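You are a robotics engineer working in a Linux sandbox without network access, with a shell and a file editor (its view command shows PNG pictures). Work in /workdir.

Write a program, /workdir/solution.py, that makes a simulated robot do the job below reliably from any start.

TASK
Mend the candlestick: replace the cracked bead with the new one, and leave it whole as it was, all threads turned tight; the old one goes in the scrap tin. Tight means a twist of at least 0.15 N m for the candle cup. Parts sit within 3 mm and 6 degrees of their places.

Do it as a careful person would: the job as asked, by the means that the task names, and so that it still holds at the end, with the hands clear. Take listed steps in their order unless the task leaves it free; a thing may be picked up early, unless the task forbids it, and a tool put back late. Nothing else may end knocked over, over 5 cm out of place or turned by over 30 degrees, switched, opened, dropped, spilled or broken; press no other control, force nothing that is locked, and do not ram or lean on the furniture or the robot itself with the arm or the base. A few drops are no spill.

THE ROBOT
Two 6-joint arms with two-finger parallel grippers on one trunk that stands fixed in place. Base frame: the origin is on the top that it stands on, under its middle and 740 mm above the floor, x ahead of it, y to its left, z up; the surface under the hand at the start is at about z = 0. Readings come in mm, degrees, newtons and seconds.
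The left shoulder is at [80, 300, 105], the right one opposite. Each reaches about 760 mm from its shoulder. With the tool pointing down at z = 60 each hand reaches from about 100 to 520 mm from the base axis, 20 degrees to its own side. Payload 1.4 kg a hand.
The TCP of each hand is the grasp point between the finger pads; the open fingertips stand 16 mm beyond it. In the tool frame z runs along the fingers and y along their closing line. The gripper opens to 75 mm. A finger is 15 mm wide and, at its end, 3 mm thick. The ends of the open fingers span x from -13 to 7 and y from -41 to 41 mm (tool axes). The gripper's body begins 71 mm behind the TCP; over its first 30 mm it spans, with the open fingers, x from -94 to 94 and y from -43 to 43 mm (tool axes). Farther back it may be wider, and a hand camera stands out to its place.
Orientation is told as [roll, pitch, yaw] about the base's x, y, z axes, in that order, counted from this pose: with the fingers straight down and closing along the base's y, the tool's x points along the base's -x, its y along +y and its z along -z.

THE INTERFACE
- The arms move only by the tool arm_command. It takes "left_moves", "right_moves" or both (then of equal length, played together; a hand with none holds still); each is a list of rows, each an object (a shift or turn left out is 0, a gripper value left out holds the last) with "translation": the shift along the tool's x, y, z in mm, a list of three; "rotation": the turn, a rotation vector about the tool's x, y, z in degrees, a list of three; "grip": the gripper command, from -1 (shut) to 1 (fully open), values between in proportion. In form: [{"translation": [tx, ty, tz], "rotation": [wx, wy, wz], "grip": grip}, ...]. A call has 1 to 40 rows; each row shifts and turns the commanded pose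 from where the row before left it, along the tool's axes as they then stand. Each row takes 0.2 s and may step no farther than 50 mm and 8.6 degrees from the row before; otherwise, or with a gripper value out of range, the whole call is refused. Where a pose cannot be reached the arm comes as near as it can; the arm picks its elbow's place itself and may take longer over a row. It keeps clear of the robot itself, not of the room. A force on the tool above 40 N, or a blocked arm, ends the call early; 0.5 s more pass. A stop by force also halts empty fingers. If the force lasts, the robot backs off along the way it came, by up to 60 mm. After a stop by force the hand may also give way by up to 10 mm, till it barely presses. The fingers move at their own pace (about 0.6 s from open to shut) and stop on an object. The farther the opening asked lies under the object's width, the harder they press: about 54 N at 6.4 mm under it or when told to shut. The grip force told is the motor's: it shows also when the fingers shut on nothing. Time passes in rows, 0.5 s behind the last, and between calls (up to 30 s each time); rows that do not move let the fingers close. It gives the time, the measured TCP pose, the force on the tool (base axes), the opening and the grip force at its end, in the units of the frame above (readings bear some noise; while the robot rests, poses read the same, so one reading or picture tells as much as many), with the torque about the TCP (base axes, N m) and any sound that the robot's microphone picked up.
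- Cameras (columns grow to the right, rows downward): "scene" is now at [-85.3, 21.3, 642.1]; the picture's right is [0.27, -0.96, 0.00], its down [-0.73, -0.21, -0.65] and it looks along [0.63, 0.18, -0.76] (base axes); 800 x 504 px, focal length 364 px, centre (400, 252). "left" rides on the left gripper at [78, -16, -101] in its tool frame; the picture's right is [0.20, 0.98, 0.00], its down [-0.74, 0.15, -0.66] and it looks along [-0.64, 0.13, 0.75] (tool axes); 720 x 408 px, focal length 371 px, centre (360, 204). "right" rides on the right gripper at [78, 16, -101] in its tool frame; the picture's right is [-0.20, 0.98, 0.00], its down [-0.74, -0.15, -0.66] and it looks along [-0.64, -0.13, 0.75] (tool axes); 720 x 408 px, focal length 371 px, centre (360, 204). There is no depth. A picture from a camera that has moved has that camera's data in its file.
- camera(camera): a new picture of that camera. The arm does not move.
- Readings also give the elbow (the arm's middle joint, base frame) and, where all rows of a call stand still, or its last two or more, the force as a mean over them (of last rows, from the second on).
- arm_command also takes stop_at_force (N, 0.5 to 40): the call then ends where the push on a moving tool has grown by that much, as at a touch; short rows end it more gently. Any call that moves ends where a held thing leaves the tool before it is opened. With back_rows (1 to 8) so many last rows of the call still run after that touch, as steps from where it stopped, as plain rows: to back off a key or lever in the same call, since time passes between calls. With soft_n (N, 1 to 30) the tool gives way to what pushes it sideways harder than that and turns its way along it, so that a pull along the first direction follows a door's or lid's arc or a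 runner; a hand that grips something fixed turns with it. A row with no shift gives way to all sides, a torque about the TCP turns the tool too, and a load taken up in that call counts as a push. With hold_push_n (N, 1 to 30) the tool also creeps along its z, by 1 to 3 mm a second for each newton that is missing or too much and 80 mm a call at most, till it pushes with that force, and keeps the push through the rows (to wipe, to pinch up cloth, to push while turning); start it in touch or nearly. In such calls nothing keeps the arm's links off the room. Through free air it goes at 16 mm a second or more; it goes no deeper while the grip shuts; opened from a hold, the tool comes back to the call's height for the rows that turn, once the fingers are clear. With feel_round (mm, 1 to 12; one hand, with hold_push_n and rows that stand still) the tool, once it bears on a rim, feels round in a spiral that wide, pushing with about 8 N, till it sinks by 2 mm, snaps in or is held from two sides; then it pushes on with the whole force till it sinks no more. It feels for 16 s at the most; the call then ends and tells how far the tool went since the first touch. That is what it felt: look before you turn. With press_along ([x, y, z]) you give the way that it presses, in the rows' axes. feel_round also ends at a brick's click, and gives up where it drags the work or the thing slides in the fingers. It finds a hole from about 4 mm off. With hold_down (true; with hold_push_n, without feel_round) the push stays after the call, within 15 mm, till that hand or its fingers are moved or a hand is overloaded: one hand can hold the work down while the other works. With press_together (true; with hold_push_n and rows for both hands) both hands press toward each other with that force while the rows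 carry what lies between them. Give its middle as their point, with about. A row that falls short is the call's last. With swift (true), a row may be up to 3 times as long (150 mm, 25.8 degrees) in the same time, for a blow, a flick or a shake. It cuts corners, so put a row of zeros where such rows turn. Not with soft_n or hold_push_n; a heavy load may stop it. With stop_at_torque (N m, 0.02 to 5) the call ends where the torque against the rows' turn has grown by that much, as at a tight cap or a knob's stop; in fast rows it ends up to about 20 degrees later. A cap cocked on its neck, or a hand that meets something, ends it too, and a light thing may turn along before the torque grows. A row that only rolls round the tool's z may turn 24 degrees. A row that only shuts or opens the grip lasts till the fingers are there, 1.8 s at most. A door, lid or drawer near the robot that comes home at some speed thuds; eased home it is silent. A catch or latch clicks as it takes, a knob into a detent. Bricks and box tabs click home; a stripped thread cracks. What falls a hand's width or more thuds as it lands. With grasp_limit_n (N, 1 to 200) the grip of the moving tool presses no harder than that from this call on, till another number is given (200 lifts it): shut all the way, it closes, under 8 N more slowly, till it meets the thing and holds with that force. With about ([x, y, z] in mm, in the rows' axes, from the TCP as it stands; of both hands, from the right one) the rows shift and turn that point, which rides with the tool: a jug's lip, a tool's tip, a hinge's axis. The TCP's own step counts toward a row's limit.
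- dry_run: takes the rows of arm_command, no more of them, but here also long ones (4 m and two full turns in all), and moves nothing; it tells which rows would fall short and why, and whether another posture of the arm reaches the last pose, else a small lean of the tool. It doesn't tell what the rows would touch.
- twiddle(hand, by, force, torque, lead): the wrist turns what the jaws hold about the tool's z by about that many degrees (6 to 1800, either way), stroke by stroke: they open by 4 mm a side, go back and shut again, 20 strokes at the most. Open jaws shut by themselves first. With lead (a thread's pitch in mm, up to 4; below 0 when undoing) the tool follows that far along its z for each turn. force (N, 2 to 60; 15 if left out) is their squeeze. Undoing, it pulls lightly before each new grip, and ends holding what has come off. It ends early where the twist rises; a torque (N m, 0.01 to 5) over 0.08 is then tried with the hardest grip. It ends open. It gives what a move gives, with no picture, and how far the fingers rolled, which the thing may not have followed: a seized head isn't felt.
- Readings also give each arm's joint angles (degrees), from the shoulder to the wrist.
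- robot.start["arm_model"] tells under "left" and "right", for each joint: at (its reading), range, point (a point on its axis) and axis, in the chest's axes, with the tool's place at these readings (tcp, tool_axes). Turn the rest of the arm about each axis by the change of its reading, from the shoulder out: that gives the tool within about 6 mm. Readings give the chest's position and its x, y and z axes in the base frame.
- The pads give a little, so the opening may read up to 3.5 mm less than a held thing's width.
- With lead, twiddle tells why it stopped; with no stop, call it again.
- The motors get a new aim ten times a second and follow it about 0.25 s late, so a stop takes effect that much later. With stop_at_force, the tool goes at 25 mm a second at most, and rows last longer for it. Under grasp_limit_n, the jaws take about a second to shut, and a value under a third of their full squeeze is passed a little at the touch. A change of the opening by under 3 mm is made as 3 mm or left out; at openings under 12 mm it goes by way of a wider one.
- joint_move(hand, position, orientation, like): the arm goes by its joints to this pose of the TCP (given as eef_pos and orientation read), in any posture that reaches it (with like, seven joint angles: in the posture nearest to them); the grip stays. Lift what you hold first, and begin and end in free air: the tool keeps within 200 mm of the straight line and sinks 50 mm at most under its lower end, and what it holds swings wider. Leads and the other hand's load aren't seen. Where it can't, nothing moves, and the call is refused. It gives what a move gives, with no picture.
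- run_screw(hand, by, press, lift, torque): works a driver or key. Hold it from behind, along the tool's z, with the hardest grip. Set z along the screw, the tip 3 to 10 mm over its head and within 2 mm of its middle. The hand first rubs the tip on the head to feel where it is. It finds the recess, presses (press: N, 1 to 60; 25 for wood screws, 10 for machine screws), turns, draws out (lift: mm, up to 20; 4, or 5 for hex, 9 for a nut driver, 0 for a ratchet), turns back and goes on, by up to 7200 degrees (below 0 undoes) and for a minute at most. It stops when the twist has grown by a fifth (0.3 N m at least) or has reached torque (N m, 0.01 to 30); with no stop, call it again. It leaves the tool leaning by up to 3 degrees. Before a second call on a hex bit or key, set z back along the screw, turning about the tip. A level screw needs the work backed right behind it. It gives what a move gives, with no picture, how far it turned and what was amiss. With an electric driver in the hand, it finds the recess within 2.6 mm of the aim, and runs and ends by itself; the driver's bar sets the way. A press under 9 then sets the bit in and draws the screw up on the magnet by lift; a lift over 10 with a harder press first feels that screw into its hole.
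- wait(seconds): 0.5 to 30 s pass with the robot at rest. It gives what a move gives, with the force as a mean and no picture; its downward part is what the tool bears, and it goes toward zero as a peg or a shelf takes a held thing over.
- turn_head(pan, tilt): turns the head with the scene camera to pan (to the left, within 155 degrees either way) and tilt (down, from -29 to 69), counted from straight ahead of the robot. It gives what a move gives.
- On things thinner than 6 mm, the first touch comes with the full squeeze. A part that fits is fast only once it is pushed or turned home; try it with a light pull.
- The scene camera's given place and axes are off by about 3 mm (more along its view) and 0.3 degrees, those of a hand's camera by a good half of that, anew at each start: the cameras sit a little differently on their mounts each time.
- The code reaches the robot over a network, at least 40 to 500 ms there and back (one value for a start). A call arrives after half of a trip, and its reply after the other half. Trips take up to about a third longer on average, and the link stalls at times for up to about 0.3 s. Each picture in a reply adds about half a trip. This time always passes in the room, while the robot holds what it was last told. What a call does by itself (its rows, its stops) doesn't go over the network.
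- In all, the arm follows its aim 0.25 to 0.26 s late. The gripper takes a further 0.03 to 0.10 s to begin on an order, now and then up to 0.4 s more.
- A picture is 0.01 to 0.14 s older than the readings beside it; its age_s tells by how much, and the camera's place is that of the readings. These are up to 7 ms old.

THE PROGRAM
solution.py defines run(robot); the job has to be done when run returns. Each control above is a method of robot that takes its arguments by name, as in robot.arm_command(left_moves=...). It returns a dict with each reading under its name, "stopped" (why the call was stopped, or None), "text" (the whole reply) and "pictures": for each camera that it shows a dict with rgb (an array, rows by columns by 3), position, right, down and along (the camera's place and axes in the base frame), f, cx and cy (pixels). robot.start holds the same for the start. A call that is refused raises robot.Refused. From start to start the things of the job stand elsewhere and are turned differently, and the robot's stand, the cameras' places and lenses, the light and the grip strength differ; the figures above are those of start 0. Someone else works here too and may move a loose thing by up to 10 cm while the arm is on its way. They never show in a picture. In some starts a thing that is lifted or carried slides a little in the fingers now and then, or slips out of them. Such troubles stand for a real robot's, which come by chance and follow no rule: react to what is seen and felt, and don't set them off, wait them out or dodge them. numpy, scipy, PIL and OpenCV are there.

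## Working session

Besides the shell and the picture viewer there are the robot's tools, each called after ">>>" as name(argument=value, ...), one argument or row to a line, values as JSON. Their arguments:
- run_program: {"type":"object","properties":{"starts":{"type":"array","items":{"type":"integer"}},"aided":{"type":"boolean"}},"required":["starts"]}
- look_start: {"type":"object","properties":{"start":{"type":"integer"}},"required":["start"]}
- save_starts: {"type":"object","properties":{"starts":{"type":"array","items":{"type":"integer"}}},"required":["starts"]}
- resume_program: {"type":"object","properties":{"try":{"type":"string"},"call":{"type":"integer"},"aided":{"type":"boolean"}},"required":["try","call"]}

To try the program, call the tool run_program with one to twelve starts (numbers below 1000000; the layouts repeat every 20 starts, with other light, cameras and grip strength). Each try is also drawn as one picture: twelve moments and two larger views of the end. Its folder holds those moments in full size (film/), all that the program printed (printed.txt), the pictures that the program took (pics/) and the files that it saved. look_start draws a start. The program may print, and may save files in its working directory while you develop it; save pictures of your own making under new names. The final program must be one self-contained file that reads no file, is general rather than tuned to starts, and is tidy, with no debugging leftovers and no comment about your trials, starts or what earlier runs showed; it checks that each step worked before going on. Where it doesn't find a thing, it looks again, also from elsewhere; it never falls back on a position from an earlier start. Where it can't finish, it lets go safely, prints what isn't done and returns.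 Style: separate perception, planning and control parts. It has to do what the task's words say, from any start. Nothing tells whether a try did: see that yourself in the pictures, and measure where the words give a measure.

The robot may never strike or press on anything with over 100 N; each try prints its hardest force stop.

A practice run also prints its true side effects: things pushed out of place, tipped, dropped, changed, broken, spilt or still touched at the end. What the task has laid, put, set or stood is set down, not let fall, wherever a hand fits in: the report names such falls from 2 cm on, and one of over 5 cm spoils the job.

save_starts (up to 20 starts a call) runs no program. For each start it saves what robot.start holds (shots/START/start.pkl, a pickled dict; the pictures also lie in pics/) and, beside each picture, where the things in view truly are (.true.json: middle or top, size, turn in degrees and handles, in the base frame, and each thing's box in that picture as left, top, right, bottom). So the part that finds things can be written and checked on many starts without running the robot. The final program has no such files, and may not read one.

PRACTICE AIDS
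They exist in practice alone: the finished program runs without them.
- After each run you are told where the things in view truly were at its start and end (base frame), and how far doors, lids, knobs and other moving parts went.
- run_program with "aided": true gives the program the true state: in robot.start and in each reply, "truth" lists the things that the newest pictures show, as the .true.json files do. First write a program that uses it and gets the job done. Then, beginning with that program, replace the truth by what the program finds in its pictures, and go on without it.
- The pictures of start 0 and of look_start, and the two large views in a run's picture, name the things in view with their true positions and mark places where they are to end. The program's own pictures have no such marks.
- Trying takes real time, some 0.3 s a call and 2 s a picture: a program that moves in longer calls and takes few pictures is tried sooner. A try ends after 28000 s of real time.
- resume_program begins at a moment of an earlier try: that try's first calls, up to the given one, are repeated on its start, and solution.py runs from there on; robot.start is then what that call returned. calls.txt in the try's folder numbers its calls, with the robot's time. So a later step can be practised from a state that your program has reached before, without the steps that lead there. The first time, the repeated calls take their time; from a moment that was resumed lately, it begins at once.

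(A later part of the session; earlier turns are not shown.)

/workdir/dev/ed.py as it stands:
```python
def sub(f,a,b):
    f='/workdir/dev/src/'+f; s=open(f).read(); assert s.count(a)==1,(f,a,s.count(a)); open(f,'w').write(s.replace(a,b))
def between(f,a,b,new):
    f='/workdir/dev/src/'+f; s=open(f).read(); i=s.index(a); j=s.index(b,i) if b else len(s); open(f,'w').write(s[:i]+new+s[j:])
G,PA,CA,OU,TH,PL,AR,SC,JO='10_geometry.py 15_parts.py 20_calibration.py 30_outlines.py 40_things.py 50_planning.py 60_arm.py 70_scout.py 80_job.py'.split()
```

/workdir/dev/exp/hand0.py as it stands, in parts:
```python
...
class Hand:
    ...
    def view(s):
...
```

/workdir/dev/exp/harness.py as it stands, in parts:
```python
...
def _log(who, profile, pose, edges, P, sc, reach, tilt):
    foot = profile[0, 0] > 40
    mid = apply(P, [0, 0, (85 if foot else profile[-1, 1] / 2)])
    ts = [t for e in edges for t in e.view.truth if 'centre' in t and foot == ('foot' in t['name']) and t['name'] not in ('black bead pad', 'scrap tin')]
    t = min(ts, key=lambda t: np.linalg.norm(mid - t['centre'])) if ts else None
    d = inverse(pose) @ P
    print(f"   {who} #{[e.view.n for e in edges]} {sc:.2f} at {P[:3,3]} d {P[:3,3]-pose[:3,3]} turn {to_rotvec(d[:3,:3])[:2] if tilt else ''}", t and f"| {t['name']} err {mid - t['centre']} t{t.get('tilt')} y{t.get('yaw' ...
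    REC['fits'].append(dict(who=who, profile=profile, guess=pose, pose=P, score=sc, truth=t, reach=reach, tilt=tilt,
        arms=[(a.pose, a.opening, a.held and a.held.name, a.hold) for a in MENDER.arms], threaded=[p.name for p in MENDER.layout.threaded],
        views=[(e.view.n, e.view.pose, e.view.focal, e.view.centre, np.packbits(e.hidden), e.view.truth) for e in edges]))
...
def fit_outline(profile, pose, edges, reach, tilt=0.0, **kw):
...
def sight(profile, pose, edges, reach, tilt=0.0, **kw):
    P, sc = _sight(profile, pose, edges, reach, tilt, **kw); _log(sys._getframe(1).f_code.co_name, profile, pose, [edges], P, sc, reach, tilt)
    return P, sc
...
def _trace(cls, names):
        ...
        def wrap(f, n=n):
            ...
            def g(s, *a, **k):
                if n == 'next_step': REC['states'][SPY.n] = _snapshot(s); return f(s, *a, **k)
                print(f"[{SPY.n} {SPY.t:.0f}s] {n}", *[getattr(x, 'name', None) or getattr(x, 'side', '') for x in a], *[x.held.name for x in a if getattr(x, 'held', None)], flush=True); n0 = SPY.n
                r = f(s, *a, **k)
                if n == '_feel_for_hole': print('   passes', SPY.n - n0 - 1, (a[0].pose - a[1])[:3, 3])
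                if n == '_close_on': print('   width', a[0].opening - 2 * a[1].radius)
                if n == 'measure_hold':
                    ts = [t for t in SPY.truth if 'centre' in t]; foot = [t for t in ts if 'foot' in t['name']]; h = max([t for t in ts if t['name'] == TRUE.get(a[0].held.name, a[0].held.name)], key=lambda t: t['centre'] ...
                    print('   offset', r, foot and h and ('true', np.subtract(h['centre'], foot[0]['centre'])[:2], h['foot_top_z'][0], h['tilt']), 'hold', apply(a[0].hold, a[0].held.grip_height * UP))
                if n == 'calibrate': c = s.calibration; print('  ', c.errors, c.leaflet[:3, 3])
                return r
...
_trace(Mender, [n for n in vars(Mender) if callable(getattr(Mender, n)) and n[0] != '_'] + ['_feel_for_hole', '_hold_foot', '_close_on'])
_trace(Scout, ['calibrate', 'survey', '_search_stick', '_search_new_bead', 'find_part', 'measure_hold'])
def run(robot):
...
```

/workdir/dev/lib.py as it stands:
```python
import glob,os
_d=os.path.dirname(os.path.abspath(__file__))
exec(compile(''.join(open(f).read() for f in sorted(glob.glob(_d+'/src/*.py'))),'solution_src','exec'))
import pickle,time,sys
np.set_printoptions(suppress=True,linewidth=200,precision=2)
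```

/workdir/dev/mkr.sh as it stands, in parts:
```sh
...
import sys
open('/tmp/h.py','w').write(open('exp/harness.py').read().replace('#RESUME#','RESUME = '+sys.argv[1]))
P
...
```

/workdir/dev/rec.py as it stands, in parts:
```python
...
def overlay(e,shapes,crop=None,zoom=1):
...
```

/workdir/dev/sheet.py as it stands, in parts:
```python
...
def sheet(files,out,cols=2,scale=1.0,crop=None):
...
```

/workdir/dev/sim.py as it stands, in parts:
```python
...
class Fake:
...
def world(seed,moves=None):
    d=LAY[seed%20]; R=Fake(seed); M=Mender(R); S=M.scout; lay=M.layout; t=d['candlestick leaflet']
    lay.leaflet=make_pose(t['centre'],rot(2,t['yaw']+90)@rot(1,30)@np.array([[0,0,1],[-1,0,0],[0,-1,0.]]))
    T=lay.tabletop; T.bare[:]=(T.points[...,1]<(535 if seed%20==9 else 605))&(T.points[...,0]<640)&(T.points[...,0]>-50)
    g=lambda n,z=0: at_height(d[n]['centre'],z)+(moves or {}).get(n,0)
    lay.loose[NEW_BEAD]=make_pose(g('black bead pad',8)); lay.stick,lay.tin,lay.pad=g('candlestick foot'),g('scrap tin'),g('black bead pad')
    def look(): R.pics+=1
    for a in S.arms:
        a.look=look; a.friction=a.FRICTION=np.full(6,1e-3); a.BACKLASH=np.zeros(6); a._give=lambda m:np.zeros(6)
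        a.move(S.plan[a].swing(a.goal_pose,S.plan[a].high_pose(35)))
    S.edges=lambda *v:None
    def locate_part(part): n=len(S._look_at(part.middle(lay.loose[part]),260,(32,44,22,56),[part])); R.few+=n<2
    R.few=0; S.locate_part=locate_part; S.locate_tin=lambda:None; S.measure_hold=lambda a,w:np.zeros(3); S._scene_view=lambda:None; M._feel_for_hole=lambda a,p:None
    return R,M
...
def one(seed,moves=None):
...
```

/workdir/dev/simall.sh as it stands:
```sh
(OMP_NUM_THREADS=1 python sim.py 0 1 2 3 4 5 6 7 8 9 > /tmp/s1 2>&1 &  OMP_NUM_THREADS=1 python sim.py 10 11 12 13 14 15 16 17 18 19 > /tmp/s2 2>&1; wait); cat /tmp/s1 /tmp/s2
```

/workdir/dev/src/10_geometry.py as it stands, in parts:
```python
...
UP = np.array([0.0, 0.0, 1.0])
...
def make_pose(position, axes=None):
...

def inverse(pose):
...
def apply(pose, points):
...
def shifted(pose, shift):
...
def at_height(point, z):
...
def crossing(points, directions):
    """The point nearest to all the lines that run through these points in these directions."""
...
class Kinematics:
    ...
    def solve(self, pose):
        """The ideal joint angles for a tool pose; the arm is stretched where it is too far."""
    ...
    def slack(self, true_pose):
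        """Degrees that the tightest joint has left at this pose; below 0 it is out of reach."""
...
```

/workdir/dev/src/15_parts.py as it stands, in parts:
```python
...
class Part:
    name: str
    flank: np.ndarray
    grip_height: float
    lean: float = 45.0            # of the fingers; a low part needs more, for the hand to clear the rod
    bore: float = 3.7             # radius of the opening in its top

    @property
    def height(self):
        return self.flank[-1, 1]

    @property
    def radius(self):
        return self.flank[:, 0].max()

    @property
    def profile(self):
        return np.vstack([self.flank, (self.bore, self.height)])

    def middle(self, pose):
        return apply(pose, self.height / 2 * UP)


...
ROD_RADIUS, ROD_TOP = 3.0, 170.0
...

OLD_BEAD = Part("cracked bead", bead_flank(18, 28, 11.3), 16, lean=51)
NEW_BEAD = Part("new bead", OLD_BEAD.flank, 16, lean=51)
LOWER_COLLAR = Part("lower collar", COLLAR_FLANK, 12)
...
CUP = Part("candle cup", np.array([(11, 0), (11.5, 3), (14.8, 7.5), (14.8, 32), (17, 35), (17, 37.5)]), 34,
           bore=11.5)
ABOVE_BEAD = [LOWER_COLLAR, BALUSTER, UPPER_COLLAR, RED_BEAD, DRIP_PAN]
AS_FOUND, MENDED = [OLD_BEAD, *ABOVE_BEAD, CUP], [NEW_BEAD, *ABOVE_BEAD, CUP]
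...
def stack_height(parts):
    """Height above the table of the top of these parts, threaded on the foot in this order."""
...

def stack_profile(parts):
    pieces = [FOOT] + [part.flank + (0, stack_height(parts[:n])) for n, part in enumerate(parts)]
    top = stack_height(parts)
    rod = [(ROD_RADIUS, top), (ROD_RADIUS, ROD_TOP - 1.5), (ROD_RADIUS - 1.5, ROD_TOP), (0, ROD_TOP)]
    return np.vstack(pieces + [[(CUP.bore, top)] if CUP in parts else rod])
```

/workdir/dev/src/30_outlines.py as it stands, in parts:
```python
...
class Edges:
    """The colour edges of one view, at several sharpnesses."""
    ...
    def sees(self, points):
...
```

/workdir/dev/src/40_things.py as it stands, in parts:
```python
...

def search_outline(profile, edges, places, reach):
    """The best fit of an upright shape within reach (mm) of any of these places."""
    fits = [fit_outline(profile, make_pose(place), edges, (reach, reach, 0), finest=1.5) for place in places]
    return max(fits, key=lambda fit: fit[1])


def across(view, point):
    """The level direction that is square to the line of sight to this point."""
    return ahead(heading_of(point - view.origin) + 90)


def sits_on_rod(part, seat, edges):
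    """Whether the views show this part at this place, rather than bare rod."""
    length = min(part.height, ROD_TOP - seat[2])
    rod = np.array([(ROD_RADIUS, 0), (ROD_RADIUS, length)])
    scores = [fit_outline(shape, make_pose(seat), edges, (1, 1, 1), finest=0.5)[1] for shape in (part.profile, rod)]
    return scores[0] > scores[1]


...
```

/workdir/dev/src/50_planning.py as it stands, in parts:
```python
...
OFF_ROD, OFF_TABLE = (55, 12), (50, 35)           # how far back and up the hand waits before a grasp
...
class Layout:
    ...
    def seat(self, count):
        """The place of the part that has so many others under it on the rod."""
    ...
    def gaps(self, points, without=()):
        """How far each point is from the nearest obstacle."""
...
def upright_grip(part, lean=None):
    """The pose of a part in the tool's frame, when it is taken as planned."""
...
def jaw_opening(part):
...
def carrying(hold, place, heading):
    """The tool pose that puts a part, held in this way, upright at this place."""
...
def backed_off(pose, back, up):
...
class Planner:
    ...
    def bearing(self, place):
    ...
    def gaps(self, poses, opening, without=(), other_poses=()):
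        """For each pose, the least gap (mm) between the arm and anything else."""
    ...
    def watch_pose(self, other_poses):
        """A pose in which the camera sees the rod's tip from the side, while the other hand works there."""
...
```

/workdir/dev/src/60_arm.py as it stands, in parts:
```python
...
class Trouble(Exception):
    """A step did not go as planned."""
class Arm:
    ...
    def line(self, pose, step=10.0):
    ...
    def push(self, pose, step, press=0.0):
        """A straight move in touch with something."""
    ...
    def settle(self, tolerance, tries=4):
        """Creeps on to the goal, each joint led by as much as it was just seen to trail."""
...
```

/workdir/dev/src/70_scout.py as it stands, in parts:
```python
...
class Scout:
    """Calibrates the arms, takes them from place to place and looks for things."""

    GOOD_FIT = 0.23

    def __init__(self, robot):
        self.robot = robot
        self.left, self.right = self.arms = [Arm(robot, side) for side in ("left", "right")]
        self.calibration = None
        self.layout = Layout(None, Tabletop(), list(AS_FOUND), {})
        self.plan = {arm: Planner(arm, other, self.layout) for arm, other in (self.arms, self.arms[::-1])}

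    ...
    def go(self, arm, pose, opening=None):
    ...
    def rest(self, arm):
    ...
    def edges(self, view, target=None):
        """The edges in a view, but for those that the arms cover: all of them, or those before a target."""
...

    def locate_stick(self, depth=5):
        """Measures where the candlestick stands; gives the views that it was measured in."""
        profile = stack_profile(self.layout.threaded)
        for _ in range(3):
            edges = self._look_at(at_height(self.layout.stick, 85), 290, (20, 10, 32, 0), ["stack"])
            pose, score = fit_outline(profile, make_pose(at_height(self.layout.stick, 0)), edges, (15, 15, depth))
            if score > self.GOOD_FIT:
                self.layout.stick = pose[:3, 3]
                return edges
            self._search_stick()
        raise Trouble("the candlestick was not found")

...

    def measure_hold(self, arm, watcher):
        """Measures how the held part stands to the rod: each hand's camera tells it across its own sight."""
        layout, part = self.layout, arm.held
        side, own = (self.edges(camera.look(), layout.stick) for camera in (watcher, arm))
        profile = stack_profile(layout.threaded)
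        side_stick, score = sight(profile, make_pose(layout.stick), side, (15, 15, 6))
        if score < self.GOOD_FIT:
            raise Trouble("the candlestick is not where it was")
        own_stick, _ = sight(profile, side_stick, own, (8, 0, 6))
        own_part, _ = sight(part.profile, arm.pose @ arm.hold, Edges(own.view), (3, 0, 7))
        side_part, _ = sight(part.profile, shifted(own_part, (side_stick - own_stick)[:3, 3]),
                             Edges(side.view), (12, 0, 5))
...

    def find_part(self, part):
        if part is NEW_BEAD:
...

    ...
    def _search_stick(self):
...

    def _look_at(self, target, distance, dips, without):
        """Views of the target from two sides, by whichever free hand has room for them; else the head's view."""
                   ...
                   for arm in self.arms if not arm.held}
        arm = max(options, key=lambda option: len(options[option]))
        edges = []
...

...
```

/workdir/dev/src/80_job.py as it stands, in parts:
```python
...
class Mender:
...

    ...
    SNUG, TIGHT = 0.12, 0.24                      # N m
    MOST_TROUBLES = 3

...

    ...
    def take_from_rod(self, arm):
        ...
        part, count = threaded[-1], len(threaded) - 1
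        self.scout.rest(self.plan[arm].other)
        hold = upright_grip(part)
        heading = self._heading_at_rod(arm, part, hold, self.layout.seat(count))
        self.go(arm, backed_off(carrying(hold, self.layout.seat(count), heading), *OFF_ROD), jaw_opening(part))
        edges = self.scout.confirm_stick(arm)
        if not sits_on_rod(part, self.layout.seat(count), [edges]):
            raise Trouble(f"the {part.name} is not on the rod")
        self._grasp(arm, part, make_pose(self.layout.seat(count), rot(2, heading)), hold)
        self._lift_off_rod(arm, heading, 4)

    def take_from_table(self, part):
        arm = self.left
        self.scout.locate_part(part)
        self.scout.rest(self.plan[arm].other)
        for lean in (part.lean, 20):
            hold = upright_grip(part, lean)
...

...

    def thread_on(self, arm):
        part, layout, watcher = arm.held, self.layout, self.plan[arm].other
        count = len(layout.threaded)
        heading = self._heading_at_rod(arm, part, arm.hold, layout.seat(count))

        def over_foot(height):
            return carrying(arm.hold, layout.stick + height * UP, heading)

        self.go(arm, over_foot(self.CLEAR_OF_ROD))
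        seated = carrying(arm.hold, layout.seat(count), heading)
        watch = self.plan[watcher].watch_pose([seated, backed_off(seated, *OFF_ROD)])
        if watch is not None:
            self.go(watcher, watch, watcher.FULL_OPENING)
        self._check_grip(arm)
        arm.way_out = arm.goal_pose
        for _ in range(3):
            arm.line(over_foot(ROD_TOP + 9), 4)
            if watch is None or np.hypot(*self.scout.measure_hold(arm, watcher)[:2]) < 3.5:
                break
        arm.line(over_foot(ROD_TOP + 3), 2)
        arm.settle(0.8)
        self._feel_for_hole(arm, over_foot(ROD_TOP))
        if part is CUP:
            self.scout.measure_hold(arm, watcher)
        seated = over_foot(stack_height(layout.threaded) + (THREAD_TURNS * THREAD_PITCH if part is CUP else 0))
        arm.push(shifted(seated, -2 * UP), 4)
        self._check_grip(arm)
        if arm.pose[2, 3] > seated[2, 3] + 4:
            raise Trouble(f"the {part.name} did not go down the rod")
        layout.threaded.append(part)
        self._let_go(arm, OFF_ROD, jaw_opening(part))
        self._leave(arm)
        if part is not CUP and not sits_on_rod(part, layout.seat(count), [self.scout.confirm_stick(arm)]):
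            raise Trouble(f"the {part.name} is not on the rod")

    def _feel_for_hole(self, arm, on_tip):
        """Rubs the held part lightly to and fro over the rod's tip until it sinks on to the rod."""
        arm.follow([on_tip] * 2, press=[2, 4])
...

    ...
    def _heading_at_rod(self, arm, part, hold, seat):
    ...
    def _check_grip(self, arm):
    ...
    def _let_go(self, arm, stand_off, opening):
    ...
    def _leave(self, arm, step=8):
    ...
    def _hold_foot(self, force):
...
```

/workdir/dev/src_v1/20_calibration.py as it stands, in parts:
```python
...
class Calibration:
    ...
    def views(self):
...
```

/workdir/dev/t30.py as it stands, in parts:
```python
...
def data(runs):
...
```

View /tmp/a.png

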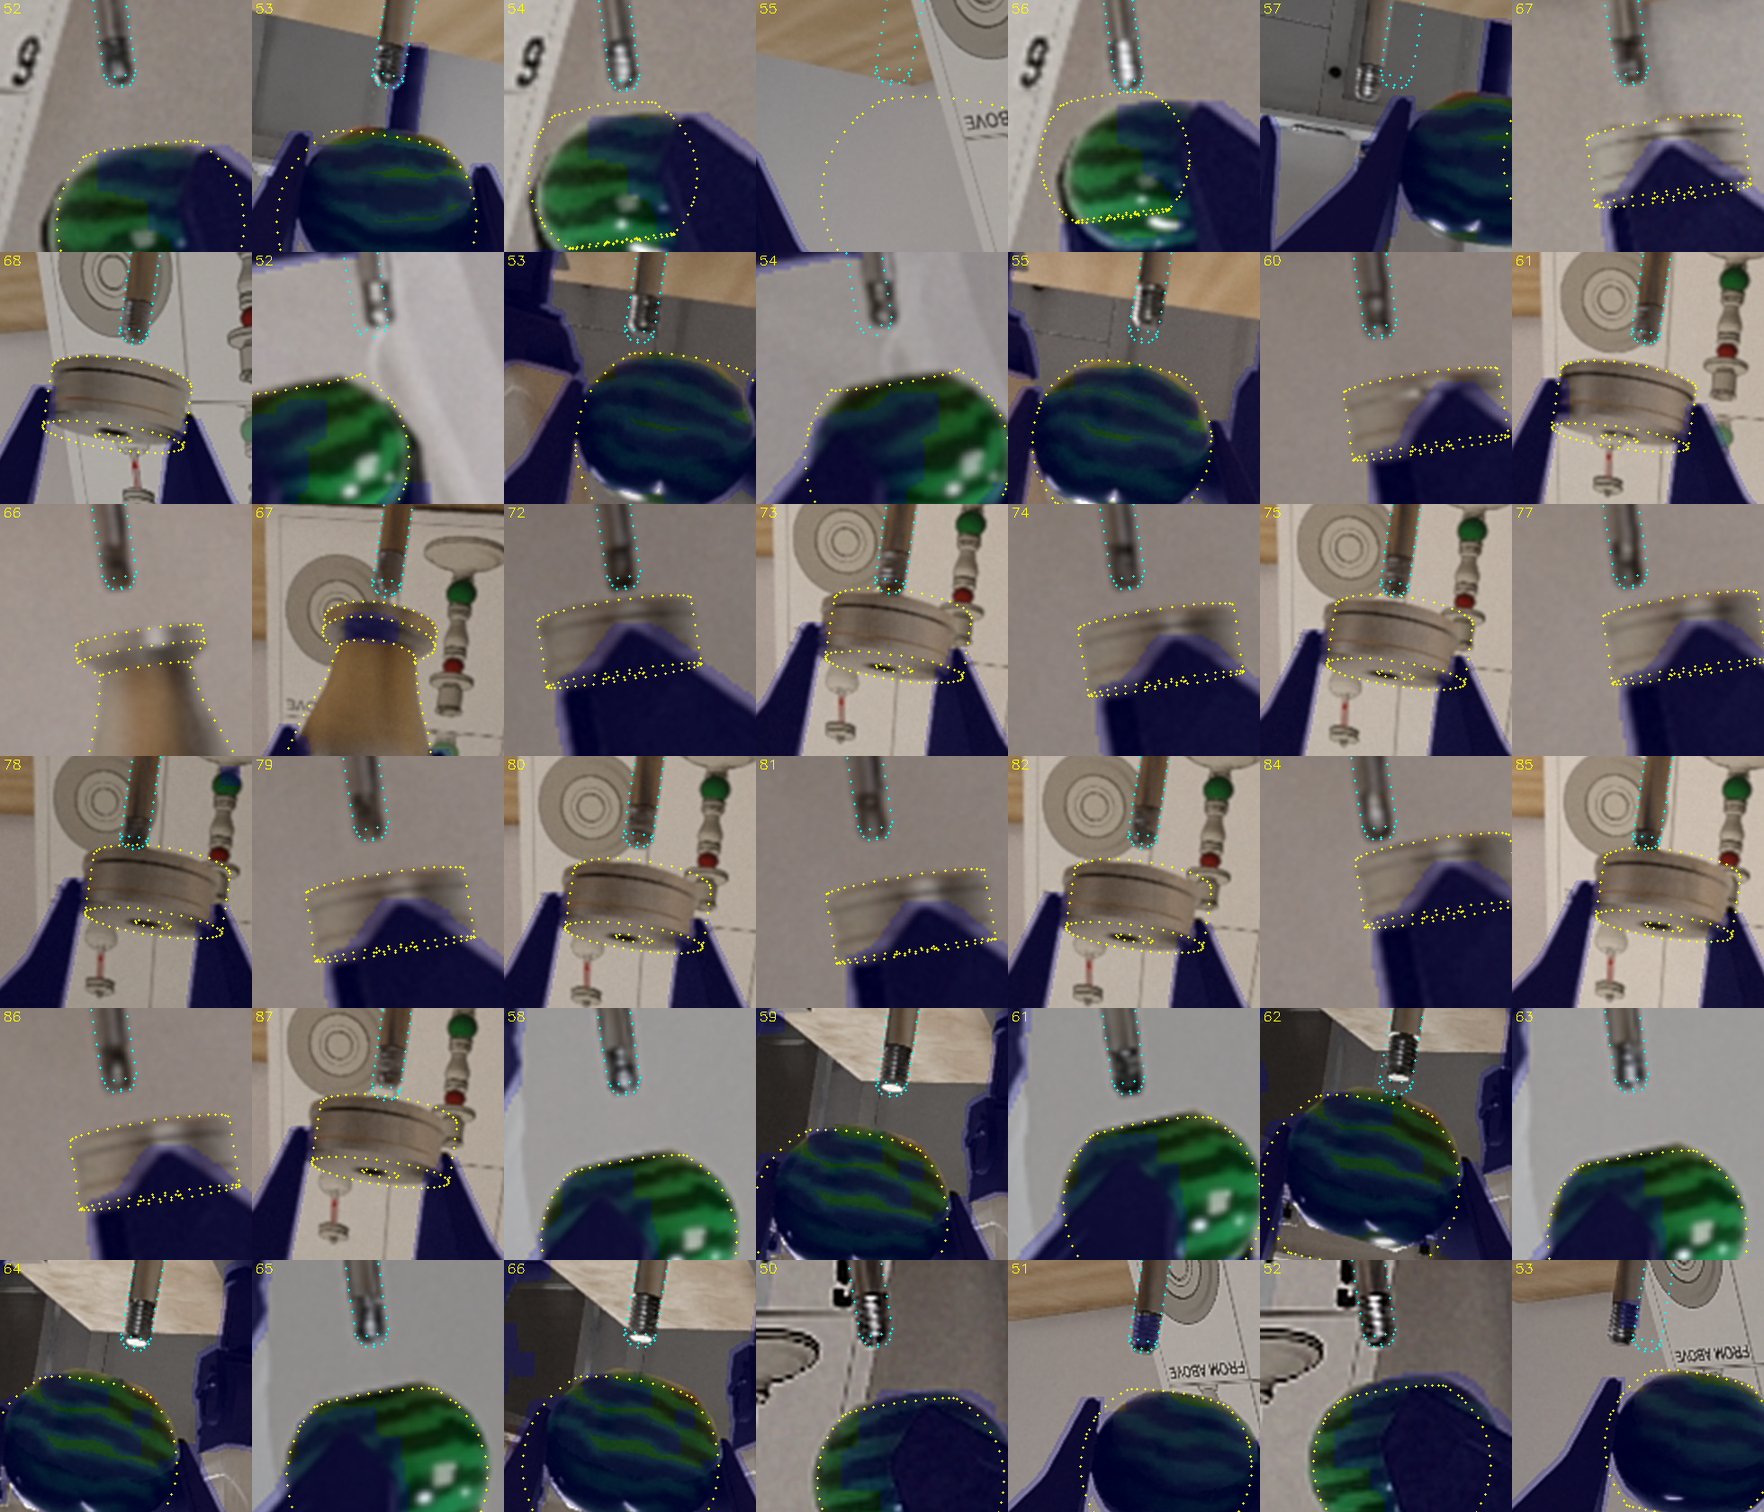

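```bash
cd /workdir/dev; cat > /tmp/e.py <<'E'
from ed import *
sub(PA,'''def stack_profile(parts):''','''def upper_end(profile, height=128.0):
    first = np.argmax(profile[:, 1] > height)
    radius = np.interp(height, profile[first - 1:first + 1, 1], profile[first - 1:first + 1, 0])
    return np.vstack([(radius, height), profile[first:]])


def stack_profile(parts):''')
sub(TH,'''def search_outline(''','''def finger_mask(view):
    """Mask of what is as black as the fingers, with its edges."""
    colour = cv2.GaussianBlur(view.rgb, (0, 0), 1).astype(np.float32)
    level = colour.max(axis=2) + 2 * np.ptp(colour, axis=2)
    black = np.uint8(level < 0.33 * np.percentile(colour, 80))
    return cv2.dilate(cv2.morphologyEx(black, cv2.MORPH_OPEN, np.ones((7, 7))), np.ones((7, 7))) > 0


def search_outline(''')
sub(TH,'''def sits_on_rod(''','''def find_rod_tip(profile, stick, edges):
    """The rod's tip where two level views put it: on both lines of sight, at the height that each sees."""
    eyes = np.array([one.view.origin for one in edges])
    for reach in (15, 5):
        fits = [sight(upper_end(profile), make_pose(stick), one, (reach, 0, 8)) for one in edges]
        tips = np.array([apply(pose, ROD_TOP * UP) for pose, _ in fits])
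        stick = at_height(crossing(eyes * (1, 1, 0), (tips - eyes) * (1, 1, 0)), stick[2])
    return [at_height(stick, tip[2]) for tip in tips], min(score for _, score in fits)


def find_held(part, pose, views, tips):
    """The pose of a held part in its own hand's view, told by that view and one from the side.

    Each view tells how the part stands to the rod's tip across its own line of sight.
    """
    own, side = (Edges(view, finger_mask(view)) for view in views)
    pose, _ = sight(part.profile, pose, own, (3, 0, 8))
    pose = shifted(pose, tips[1] - tips[0])
    seen, score = fit_outline(part.profile, pose, [side], (13, 0, 7))
    tilted, tilted_score = fit_outline(part.profile, seen, [side], (4, 0, 3), tilt=18)
    if tilted_score > 1.12 * score:
        seen, score = tilted, tilted_score
    in_own, _ = sight(part.profile, shifted(seen, tips[0] - tips[1]), own, (3, 0, 6))
    ways = [across(view, tips[0]) for view in views]
    offsets = [in_own[:3, 3] - tips[0], seen[:3, 3] - tips[1], seen[:3, 3] - tips[1]]
    offset = np.linalg.solve([*ways, UP], np.einsum("ni,ni->n", [*ways, UP], offsets))
    return make_pose(at_height(tips[0] + offset, in_own[2, 3]), seen[:3, :3]), offset, score


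def sits_on_rod(''')
E
PYTHONPATH=. python /tmp/e.py; cat > t32.py <<'E'
from t30 import *
P={p.name:p for p in MENDED}; ims=[]
for run,name,side,own,(a,b,c,d),off,tilt,ft in data([os.path.basename(r) for r in sorted(glob.glob('../runs/03[01]*'))]):
    st=at_height(b['pose'][:3,3],0); tips,rs=find_rod_tip(a['profile'],st,[own,side])
    g=c['guess']; g=shifted(g,g[:3,0]*((tips[0]+off-g[:3,3])@g[:3,0]+4))
    pose,o,sc=find_held(P[name],g,[own.view,side.view],tips)
    print(run,side.view.n,name.ljust(13),off,tilt,f'rod {rs:.2f}',tips[0]-st,tips[1][2],'err',o+[0,0,170]-off,f'{sc:.2f} tilt {np.degrees(np.arccos(pose[2,2])):.1f} was {np.degrees(np.arccos(g[2,2])):.1f}')
    for k,(e,zoom,w) in enumerate(((own,2,(140,140)),(side,4,(70,70)))):
        ims.append(overlay(Edges(e.view,finger_mask(e.view)),[(upper_end(a['profile']),make_pose(tips[k]-170*UP),(0,255,255)),(P[name].profile,pose if k==0 else make_pose(tips[1]+o,pose[:3,:3]),(255,255,0))],(tips[k]+[0,0,12],*w),zoom))
sheet(ims[:16]+ims[30:46],'/tmp/a.png',8,.8)
E
python t32.py
```

```text
031_start12 52 new bead      [  3.   5. 181.] 1 rod 0.36 [ -8.1  -13.58 170.17] 170.33333333333334 err [-2.31  0.13  2.22] 0.57 tilt 0.6 was 0.6
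031_start12 54 new bead      [  9.   8. 174.] 1 rod 0.12 [  9.91  15.8  162.  ] 163.33333333333331 err [-40.77  -4.92   4.55] 0.12 tilt 15.4 was 0.3
031_start12 56 new bead      [ 25.  31. 169.] 1 rod 0.18 [ -3.26  -8.95 169.5 ] 166.16666666666669 err [-26.   -21.97   2.1 ] 0.17 tilt 1.8 was 0.4
031_start12 67 lower collar  [ -4.   1. 178.] 1 rod 0.37 [  0.92  -0.6  171.  ] 170.5 err [ 1.04 -0.59  1.59] 0.18 tilt 6.4 was 0.4
031_start2 52 new bead      [  7.  16. 177.] 3 rod 0.41 [  0.56  -7.8  172.5 ] 172.83333333333331 err [-0.47  6.12  2.76] 0.62 tilt 13.2 was 0.5
031_start2 54 new bead      [ -2.   1. 179.] 2 rod 0.40 [ -0.35   6.87 175.33] 172.83333333333331 err [-1.06  5.55  1.87] 0.65 tilt 12.4 was 0.6
031_start2 60 lower collar  [ -7.  -1. 178.] 2 rod 0.44 [ -0.12   0.21 172.17] 171.16666666666666 err [0.87 1.13 1.51] 0.28 tilt 3.6 was 0.4
031_start2 66 baluster      [ -3.   1. 178.] 0 rod 0.42 [  1.65  -0.5  172.17] 171.33333333333331 err [ 1.09 -0.47  0.64] 0.27 tilt 0.3 was 0.3
031_start2 72 upper collar  [  2.   0. 172.] 2 rod 0.44 [  0.75  -0.23 166.33] 171.16666666666669 err [1.2  2.43 1.29] 0.30 tilt 0.3 was 0.3
031_start2 74 upper collar  [ -5.   1. 175.] 2 rod 0.43 [  0.78  -0.07 171.83] 171.5 err [1.78 2.86 0.49] 0.28 tilt 0.3 was 0.3
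031_start2 77 upper collar  [ -7.   7. 173.] 2 rod 0.40 [  0.93  -0.14 172.17] 171.5 err [0.95 1.49 0.93] 0.31 tilt 0.0 was 0.0
031_start2 79 upper collar  [ -2.   0. 177.] 2 rod 0.43 [  0.75  -0.22 172.  ] 171.33333333333331 err [1.8  2.29 0.72] 0.28 tilt 0.5 was 0.5
031_start2 81 upper collar  [ -5.   0. 178.] 2 rod 0.42 [  0.75  -0.22 171.83] 171.5 err [2.   2.47 0.52] 0.24 tilt 0.3 was 0.3
031_start2 84 upper collar  [ -8.   7. 171.] 2 rod 0.42 [  0.8  -0.1 170. ] 171.5 err [0.82 1.69 1.36] 0.29 tilt 0.2 was 0.2
031_start2 86 upper collar  [ -5.   0. 177.] 2 rod 0.42 [  0.75  -0.22 171.17] 171.5 err [1.61 2.25 0.59] 0.26 tilt 0.3 was 0.3
031_start3 58 new bead      [ -1.   3. 179.] 6 rod 0.49 [  2.37  -8.62 171.83] 171.83333333333331 err [0.83 3.15 3.92] 0.61 tilt 7.1 was 0.3
031_start3 61 new bead      [ -3.  -1. 171.] 9 rod 0.47 [  2.5   -8.6  173.67] 170.83333333333331 err [-0.95  2.22  6.28] 0.60 tilt 0.4 was 0.4
031_start3 63 new bead      [ -4.   6. 177.] 8 rod 0.49 [ -0.49  -1.2  172.17] 171.83333333333334 err [0.6  1.07 4.44] 0.64 tilt 0.6 was 0.6
031_start3 65 new bead      [  1.  -1. 175.] 8 rod 0.49 [  2.45  -7.97 172.17] 171.66666666666666 err [0.64 0.51 5.35] 0.60 tilt 0.4 was 0.4
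031_start5 50 new bead      [  6.  10. 179.] 0 rod 0.27 [-10.75 -10.59 169.5 ] 169.83333333333334 err [-4.93 -2.9   1.39] 0.43 tilt 0.4 was 0.4
031_start5 52 new bead      [ 13.  15. 175.] 0 rod 0.14 [ -0.68  -0.02 174.  ] 166.83333333333331 err [-18.88 -17.08   3.78] 0.42 tilt 0.4 was 0.4
031_start5 54 new bead      [ 17.  20. 181.] 0 rod 0.12 [ -0.11   0.11 176.17] 166.5 err [-22.61 -21.72   4.57] 0.43 tilt 0.5 was 0.5
031_start5 64 new bead      [  1.   2. 183.] 2 rod 0.36 [ -5.32  -3.81 170.67] 170.83333333333331 err [-1.08 -0.62  0.89] 0.46 tilt 0.7 was 0.7
031_start5 66 new bead      [  8.   2. 177.] 2 rod 0.20 [-14.28  -7.34 178.  ] 169.83333333333331 err [ -2.59 -15.32 -13.38] 0.20 tilt 0.7 was 0.7
031_start5 68 new bead      [ 21.  11. 177.] 1 rod 0.08 [  0.17  -0.61 168.67] 167.33333333333331 err [-31.14 -13.69   4.87] 0.51 tilt 0.5 was 0.5
```

View /tmp/a.png

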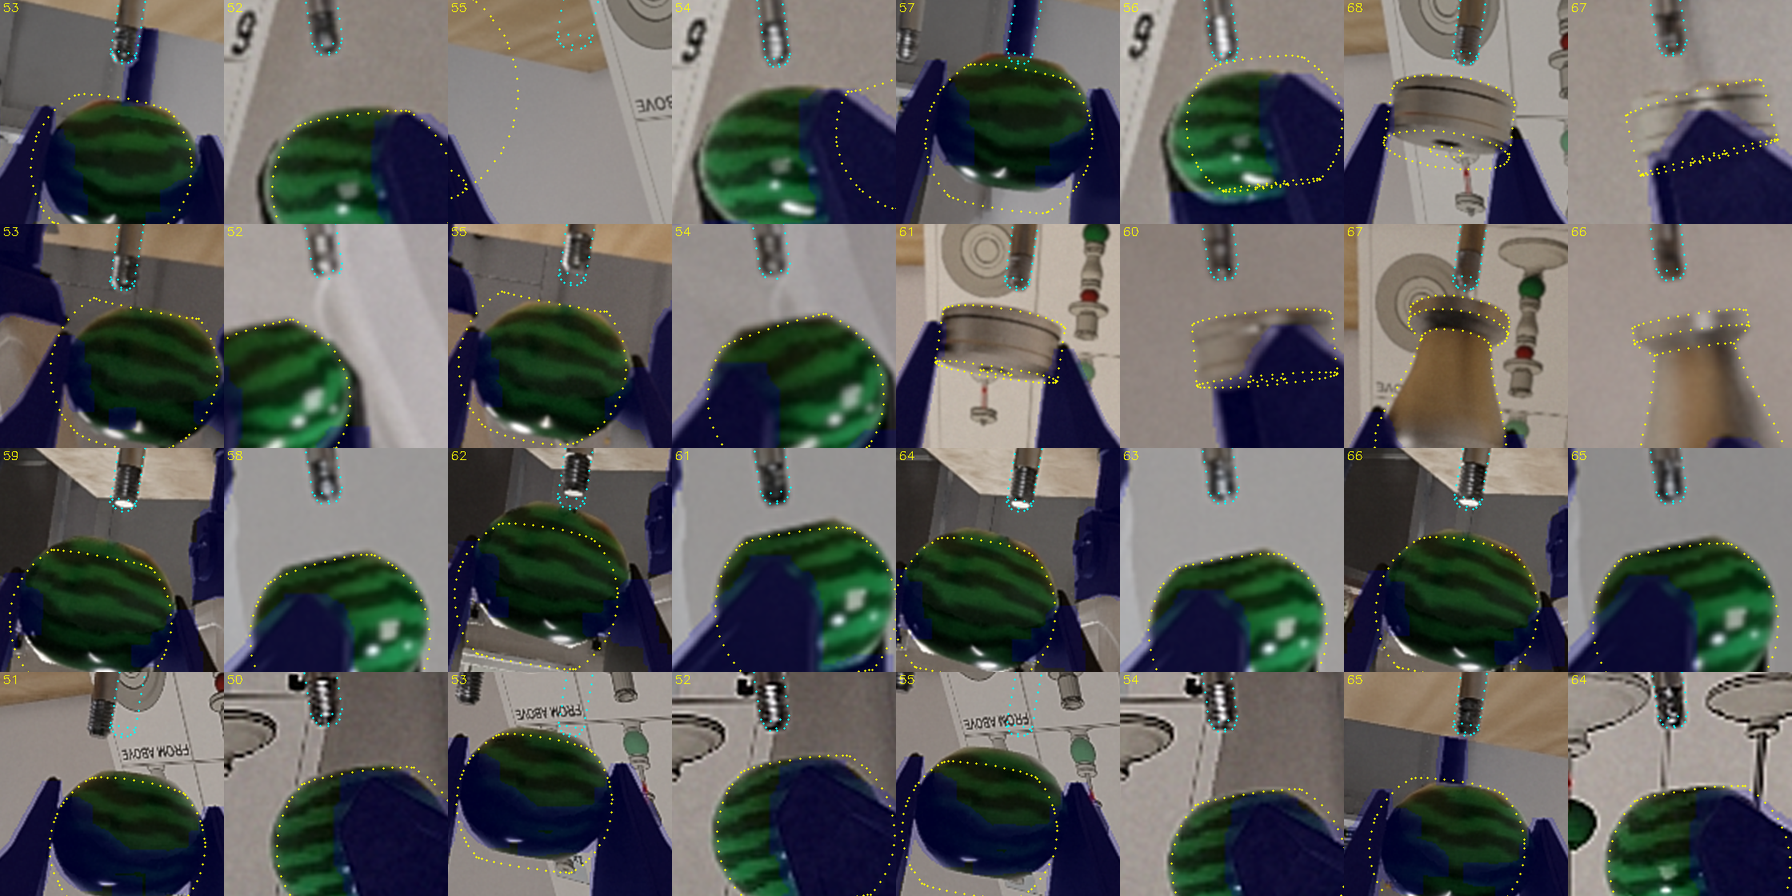

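```bash
cd /workdir/dev; cat > /tmp/e.py <<'E'
from ed import *
between(TH,'def finger_mask(','def search_outline(','''def finger_mask(view):
    """Mask of what is as dark as the fingers, with its edges."""
    level = cv2.GaussianBlur(view.rgb.max(axis=2), (0, 0), 0.8)
    dark = np.uint8(level < 0.3 * np.percentile(level, 80))
    return cv2.dilate(cv2.morphologyEx(dark, cv2.MORPH_OPEN, np.ones((5, 5))), np.ones((7, 7))) > 0


''')
between(TH,'def find_rod_tip(','def sits_on_rod(','''def find_rod_tip(profile, stick, edges):
    """The rod's tip: where the sights of two level views cross, at the height that the last one sees."""
    eyes = np.array([one.view.origin for one in edges])
    for reach in (15, 5):
        fits = [sight(upper_end(profile), make_pose(stick), one, (reach, 0, 8)) for one in edges]
        tips = np.array([apply(pose, ROD_TOP * UP) for pose, _ in fits])
        stick = at_height(crossing(eyes * (1, 1, 0), (tips - eyes) * (1, 1, 0)), stick[2])
    return at_height(stick, tips[-1, 2]), min(score for _, score in fits)


''')
between(TH,'def across(','def find_rod_tip(','')
sub(PA,'''    bore: float = 3.7             # radius of the opening in its top
''','''    bore: float = 3.7             # radius of the opening in its top
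    slide: float = 0.0            # the last bit of its way down the rod, where the hand has no room
''')
sub(PA,'16, lean=51)\nNEW_BEAD = Part("new bead", OLD_BEAD.flank, 16, lean=51)','16, lean=57)\nNEW_BEAD = Part("new bead", OLD_BEAD.flank, 16, lean=49, slide=11)')
between(SC,'    def locate_stick(','    def locate_part(','''    def locate_stick(self, arm=None, depth=5):
        """Measures where the candlestick stands, if possible by this hand; gives the views."""
        profile = stack_profile(self.layout.threaded)
        for _ in range(3):
            edges = self._look_at(at_height(self.layout.stick, 85), 290, (20, 10, 32, 0), ["stack"], arm)
            pose, score = fit_outline(profile, make_pose(at_height(self.layout.stick, 0)), edges, (15, 15, depth))
            if score > self.GOOD_FIT:
                self.layout.stick = pose[:3, 3]
                return edges
            self._search_stick()
        raise Trouble("the candlestick was not found")

    def confirm_stick(self, arm, depth=0):
        """The candlestick's place by one look from where the hand is, and the edges in that view."""
        layout, edges = self.layout, self.edges(arm.look(), self.layout.stick)
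        pose, score = sight(stack_profile(layout.threaded), make_pose(layout.stick), edges, (12, depth, 6))
        if score < self.GOOD_FIT:
            raise Trouble("the candlestick is not where it was")
        return pose[:3, 3], edges

    def confirm_top(self, arm):
        """Corrects the candlestick's place, and makes sure that its topmost part is on it."""
        layout = self.layout
        layout.stick, edges = self.confirm_stick(arm)
        if not sits_on_rod(layout.threaded[-1], layout.seat(len(layout.threaded) - 1), [edges]):
            raise Trouble(f"the {layout.threaded[-1].name} is not on the rod")

''')
between(SC,'    def measure_hold(','    def find_part(','''    def locate_rod(self, arm, watcher):
        """Measures the rod by the cameras of both hands; gives its tip as the watcher sees it."""
        layout = self.layout
        edges = [self.edges(camera.look(), layout.stick) for camera in (arm, watcher)]
        tip, score = find_rod_tip(stack_profile(layout.threaded), layout.stick, edges)
        if score < self.GOOD_FIT:
            raise Trouble("the candlestick is not where it was")
        layout.stick = at_height(tip, layout.stick[2])
        return tip

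    def measure_hold(self, arm, watcher, tip):
        """Measures how the held part stands to the rod's tip; it can only have slid between the pads."""
        view, lift = watcher.look(), tip - self.layout.stick - ROD_TOP * UP
        pose, score = fit_outline(arm.held.profile, shifted(arm.pose @ arm.hold, lift),
                                  [Edges(view, finger_mask(view))], (13, 0, 8))
        if score < self.FAINT_FIT:
            raise Trouble(f"the {arm.held.name} is not seen in the jaws")
        arm.hold = inverse(arm.pose) @ shifted(pose, -lift)
        return pose[:3, 3] - tip

''')
sub(SC,'GOOD_FIT = 0.23','GOOD_FIT, FAINT_FIT = 0.23, 0.12')
sub(SC,'''    def _look_at(self, target, distance, dips, without):''','''    def _look_at(self, target, distance, dips, without, preferred=None):''')
sub(SC,'key=lambda option: len(options[option]))','key=lambda option: (len(options[option]), option is preferred))')
sub(JO,'''        self.scout.rest(self.plan[arm].other)
        hold = upright_grip(part)
        heading = self._heading_at_rod''','''        if part is OLD_BEAD:
            self.scout.rest(self.plan[arm].other)
            self.scout.locate_stick(arm)
        self.scout.rest(self.plan[arm].other)
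        hold = upright_grip(part)
        heading = self._heading_at_rod''')
sub(JO,'''        edges = self.scout.confirm_stick(arm)
        if not sits_on_rod(part, self.layout.seat(count), [edges]):
            raise Trouble(f"the {part.name} is not on the rod")
''','''        self.scout.confirm_top(arm)
''')
between(JO,'    def thread_on(','    def _feel_for_hole(','''    def thread_on(self, arm):
        part, layout, watcher = arm.held, self.layout, self.plan[arm].other
        lowest = stack_height(layout.threaded) + part.slide
        heading = self._heading_at_rod(arm, part, arm.hold, layout.stick + lowest * UP)

        def over_foot(height):
            return carrying(arm.hold, layout.stick + height * UP, heading)

        self.go(arm, over_foot(self.CLEAR_OF_ROD))
        watch = self.plan[watcher].watch_pose([over_foot(lowest), backed_off(over_foot(lowest), *OFF_ROD)])
        if watch is None:
            raise Trouble(f"the {watcher.side} hand has no room to watch the rod")
        self.go(watcher, watch, watcher.FULL_OPENING)
        self._check_grip(arm)
        arm.way_out = arm.goal_pose
        for _ in range(4):
            arm.line(over_foot(ROD_TOP + 10), 4)
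            tip = self.scout.locate_rod(arm, watcher)
            if np.hypot(*self.scout.measure_hold(arm, watcher, tip)[:2]) < 3:
                break
        arm.line(over_foot(ROD_TOP + 3), 2)
        arm.settle(0.8)
        self._feel_for_hole(arm, over_foot(ROD_TOP))
        arm.push(over_foot(max(ROD_TOP - 10, lowest - 2)), 2)
        offset = self.scout.measure_hold(arm, watcher, tip)
        if np.hypot(*offset[:2]) > 7 or offset[2] > -2:
            raise Trouble(f"the {part.name} did not find the rod")
        arm.push(over_foot(lowest - 2), 4)
        self._check_grip(arm)
        if arm.pose[2, 3] > over_foot(lowest)[2, 3] + 4:
            raise Trouble(f"the {part.name} did not go down the rod")
        layout.threaded.append(part)
        self._let_go(arm, OFF_ROD, jaw_opening(part))
        self._leave(arm)
        self.scout.confirm_top(arm)

''')
sub(PA,'''           bore=11.5)''','''           bore=11.5, slide=4)''')
sub(PA,'# the last bit of its way down the rod, where the hand has no room','# the last bit of its way down the rod, which the hand does not carry it')
sub(JO,'''        arm = self.left
        self._hold_foot(20)''','''        arm = self.left
        self.scout.rest(self.right)
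        self.scout.locate_stick(arm)
        self._hold_foot(20)''')
sub(JO,'''        self.scout.confirm_stick(arm)
        arm.way_out = arm.goal_pose
        arm.line(cup_grip''','''        self.scout.confirm_top(arm)
        arm.way_out = arm.goal_pose
        arm.line(cup_grip''')
sub(JO,'''        self.scout.confirm_stick(arm)
        stick, arm.way_out = self.layout.stick, arm.goal_pose''','''        stick, _ = self.scout.confirm_stick(arm, depth=12)
        arm.way_out = arm.goal_pose''')
sub(JO,'MOST_TROUBLES = 3','MOST_TROUBLES = 4')
s=open('exp/harness.py').read()
s=s.replace("[85 if foot","[85 if foot").replace("foot = profile[0, 0] > 40","foot = profile[-1, 1] > 100")
s=s.replace("h['foot_top_z'][0], h['tilt'])","h['foot_top_z'][0] - 170, h['tilt'])")
s=s.replace("    print(f\"   {who} #","    if who != 'find_rod_tip' or reach[0] < 6: print(f\"   {who} #")
s=s.replace("_trace(Scout, ['calibrate', 'survey', '_search_stick', '_search_new_bead', 'find_part', 'measure_hold'])","_trace(Scout, ['calibrate', 'survey', '_search_stick', '_search_new_bead', 'find_part', 'measure_hold'])")
s=s.replace("_log(sys._getframe(1).f_code.co_name, profile, pose, [edges]","_log(sys._getframe(1).f_code.co_name, profile, pose, [edges]")
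s=s.replace("                print(f\"[{SPY.n} {SPY.t:.0f}s] {n}\"","                n0 = SPY.n\n                if n not in ('measure_hold', '_close_on'): print(f\"[{SPY.n} {SPY.t:.0f}s] {n}\"").replace("flush=True); n0 = SPY.n","flush=True)")
open('exp/harness.py','w').write(s)
s=open('sim.py').read()
s=s.replace("S.measure_hold=lambda a,w:np.zeros(3)","S.locate_rod=lambda a,w:None; S.measure_hold=lambda a,w,t:np.array([0,0,-5.])")
open('sim.py','w').write(s)
E
PYTHONPATH=. python /tmp/e.py; bash simall.sh
```

```text
0 [310. 150.] ok 379 3443 53 few 0 [('stroke', 100), 107, 107, 112, 112, 112, 112, 112, ('stroke', 100)] slowest (0.8, 3, (38, 'take_from_rod')) legs 3 gap (17, 'thread_on') 13
1 [226. -52.] ok 385 3380 52 few 1 [('stroke', 100), 111, 111, 111, 111, 111, 111, 111, ('stroke', 100)] slowest (0.7, 2, (26, 'thread_on')) legs 3 gap (3, 'take_from_table') 16
2 [193. 152.] ok 381 3596 49 few 0 [('stroke', 100), 227, 112, 112, 112, 107, 107, 122, ('stroke', 100)] slowest (0.8, 2, (22, '_look_at')) legs 3 gap (17, 'take_from_table') 15
3 [127. 107.] FAIL the hand has no room at the candlestick threaded 1 take_from_rod _heading_at_rod 150 1269 15 few 0 [('stroke', 100)] slowest (1.0, 3, (40, 'take_from_rod')) legs 3 gap (21, '_hold_foot') 8
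4 [243.  39.] ok 377 3337 53 few 0 [('stroke', 100), 107, 107, 107, 107, 107, 107, 107, ('stroke', 100)] slowest (0.4, 2, (23, 'thread_on')) legs 2 gap (19, 'take_from_table') 13
5 [313. 192.] ok 375 3449 53 few 0 [('stroke', 100), 106, 111, 111, 106, 106, 106, 106, ('stroke', 100)] slowest (0.4, 2, (35, 'take_from_rod')) legs 2 gap (21, 'take_from_table') 15
6 [342. 126.] ok 368 3328 52 few 1 [('stroke', 100), 108, 108, 108, 108, 108, 108, 108, ('stroke', 100)] slowest (0.3, 2, (27, 'thread_on')) legs 2 gap (16, 'park') 10
7 [318. 116.] ok 374 3359 53 few 0 [('stroke', 100), 104, 104, 104, 104, 104, 104, 104, ('stroke', 100)] slowest (0.4, 3, (41, 'take_from_rod')) legs 3 gap (17, '_look_at') 12
8 [206. 147.] ok 372 3475 49 few 0 [('stroke', 100), 108, 108, 108, 148, 103, 103, 118, ('stroke', 100)] slowest (1.2, 3, (54, '_look_at')) legs 3 gap (19, '_look_at') 14
9 [168.  94.] ok 380 3476 49 few 0 [('stroke', 100), 117, 117, 117, 132, 132, 147, 147, ('stroke', 100)] slowest (1.3, 3, (36, '_look_at')) legs 3 gap (19, 'take_from_table') 20
10 [179.  68.] ok 394 3591 55 few 2 [('stroke', 100), 225, 225, 120, 120, 135, 135, 135, ('stroke', 100)] slowest (0.5, 3, (38, 'take_from_rod')) legs 3 gap (19, '_look_at') 14
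11 [202.  73.] ok 382 3496 52 few 1 [('stroke', 100), 217, 217, 112, 112, 127, 127, 127, ('stroke', 100)] slowest (0.3, 2, (45, 'park')) legs 2 gap (17, '_look_at') 13
12 [235.  59.] ok 388 3493 56 few 1 [('stroke', 100), 103, 103, 108, 108, 108, 108, 108, ('stroke', 100)] slowest (0.5, 2, (17, 'thread_on')) legs 2 gap (17, 'thread_on') 13
13 [342. 137.] ok 377 3342 53 few 0 [('stroke', 100), 107, 107, 107, 107, 107, 107, 107, ('stroke', 100)] slowest (0.3, 3, (47, 'take_from_rod')) legs 3 gap (20, 'take_from_table') 10
14 [294. 161.] ok 395 3557 57 few 0 [('stroke', 100), 104, 104, 109, 109, 104, 104, 104, ('stroke', 100)] slowest (0.7, 3, (34, 'take_from_rod')) legs 3 gap (20, 'take_from_table') 13
15 [179.   0.] ok 417 3376 53 few 0 [('stroke', 80), 127, 127, 127, 127, 127, 127, 127, ('stroke', 80)] slowest (0.6, 2, (27, 'thread_on')) legs 2 gap (19, 'take_from_table') 12
16 [384. 106.] ok 372 3263 50 few 3 [('stroke', 100), 112, 112, 112, 112, 112, 112, 112, ('stroke', 100)] slowest (0.3, 2, (41, 'park')) legs 2 gap (18, 'thread_on') 11
17 [280.  71.] ok 372 3304 53 few 0 [('stroke', 100), 105, 105, 105, 105, 105, 105, 105, ('stroke', 100)] slowest (0.4, 2, (39, 'take_from_rod')) legs 2 gap (18, 'take_from_table') 11
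18 [390.  93.] ok 371 3308 52 few 1 [('stroke', 100), 112, 112, 112, 112, 112, 112, 112, ('stroke', 100)] slowest (0.3, 2, (23, 'thread_on')) legs 2 gap (18, 'thread_on') 10
19 [322.  50.] ok 381 3474 56 few 1 [('stroke', 100), 107, 107, 107, 107, 107, 107, 107, ('stroke', 100)] slowest (0.5, 2, (27, 'thread_on')) legs 2 gap (16, 'thread_on') 19
```

```bash
cd /workdir/dev; cat > /tmp/t.py <<'E'
from sim import *
R,M=world(3); lay=M.layout; lay.threaded=[OLD_BEAD]
for arm in M.arms:
  P=M.plan[arm]; M.scout.rest(P.other)
  for lean in (51,54,57):
    hold=upright_grip(OLD_BEAD,lean); out=[]
    for off in range(-75,76,15):
        h=P.bearing(lay.stick)+off; seat=lay.seat(0); s=carrying(hold,seat,h); ps=[s,backed_off(s,*OFF_ROD),carrying(hold,at_height(seat,192),h)]
        out.append((off,round(min(arm.model.slack(p) for p in ps)),round(P.gaps(ps,58,['stack']).min())))
    print(arm.side,lean,out)
print(lay.stick,lay.tin,lay.pad)
E
PYTHONPATH=. python /tmp/t.py
```

```text
Traceback (most recent call last):
  File "/tmp/t.py", line 1, in <module>
    from sim import *
  File "/workdir/dev/sim.py", line 2, in <module>
    from t8 import *
  File "/workdir/dev/t8.py", line 1, in <module>
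    from lib import *
  File "/workdir/dev/lib.py", line 3, in <module>
    exec(compile(''.join(open(f).read() for f in sorted(glob.glob(_d+'/src/*.py'))),'solution_src','exec'))
    ~~~~^^^^^^^^^^^^^^^^^^^^^^^^^^^^^^^^^^^^^^^^^^^^^^^^^^^^^^^^^^^^^^^^^^^^^^^^^^^^^^^^^^^^^^^^^^^^^^^^^^^
  File "solution_src", line 5, in <module>
    np.set_printoptions(suppress=True,linewidth=200,precision=2)
    ^^^^^^^^^^
ModuleNotFoundError: No module named 'cv2'
```

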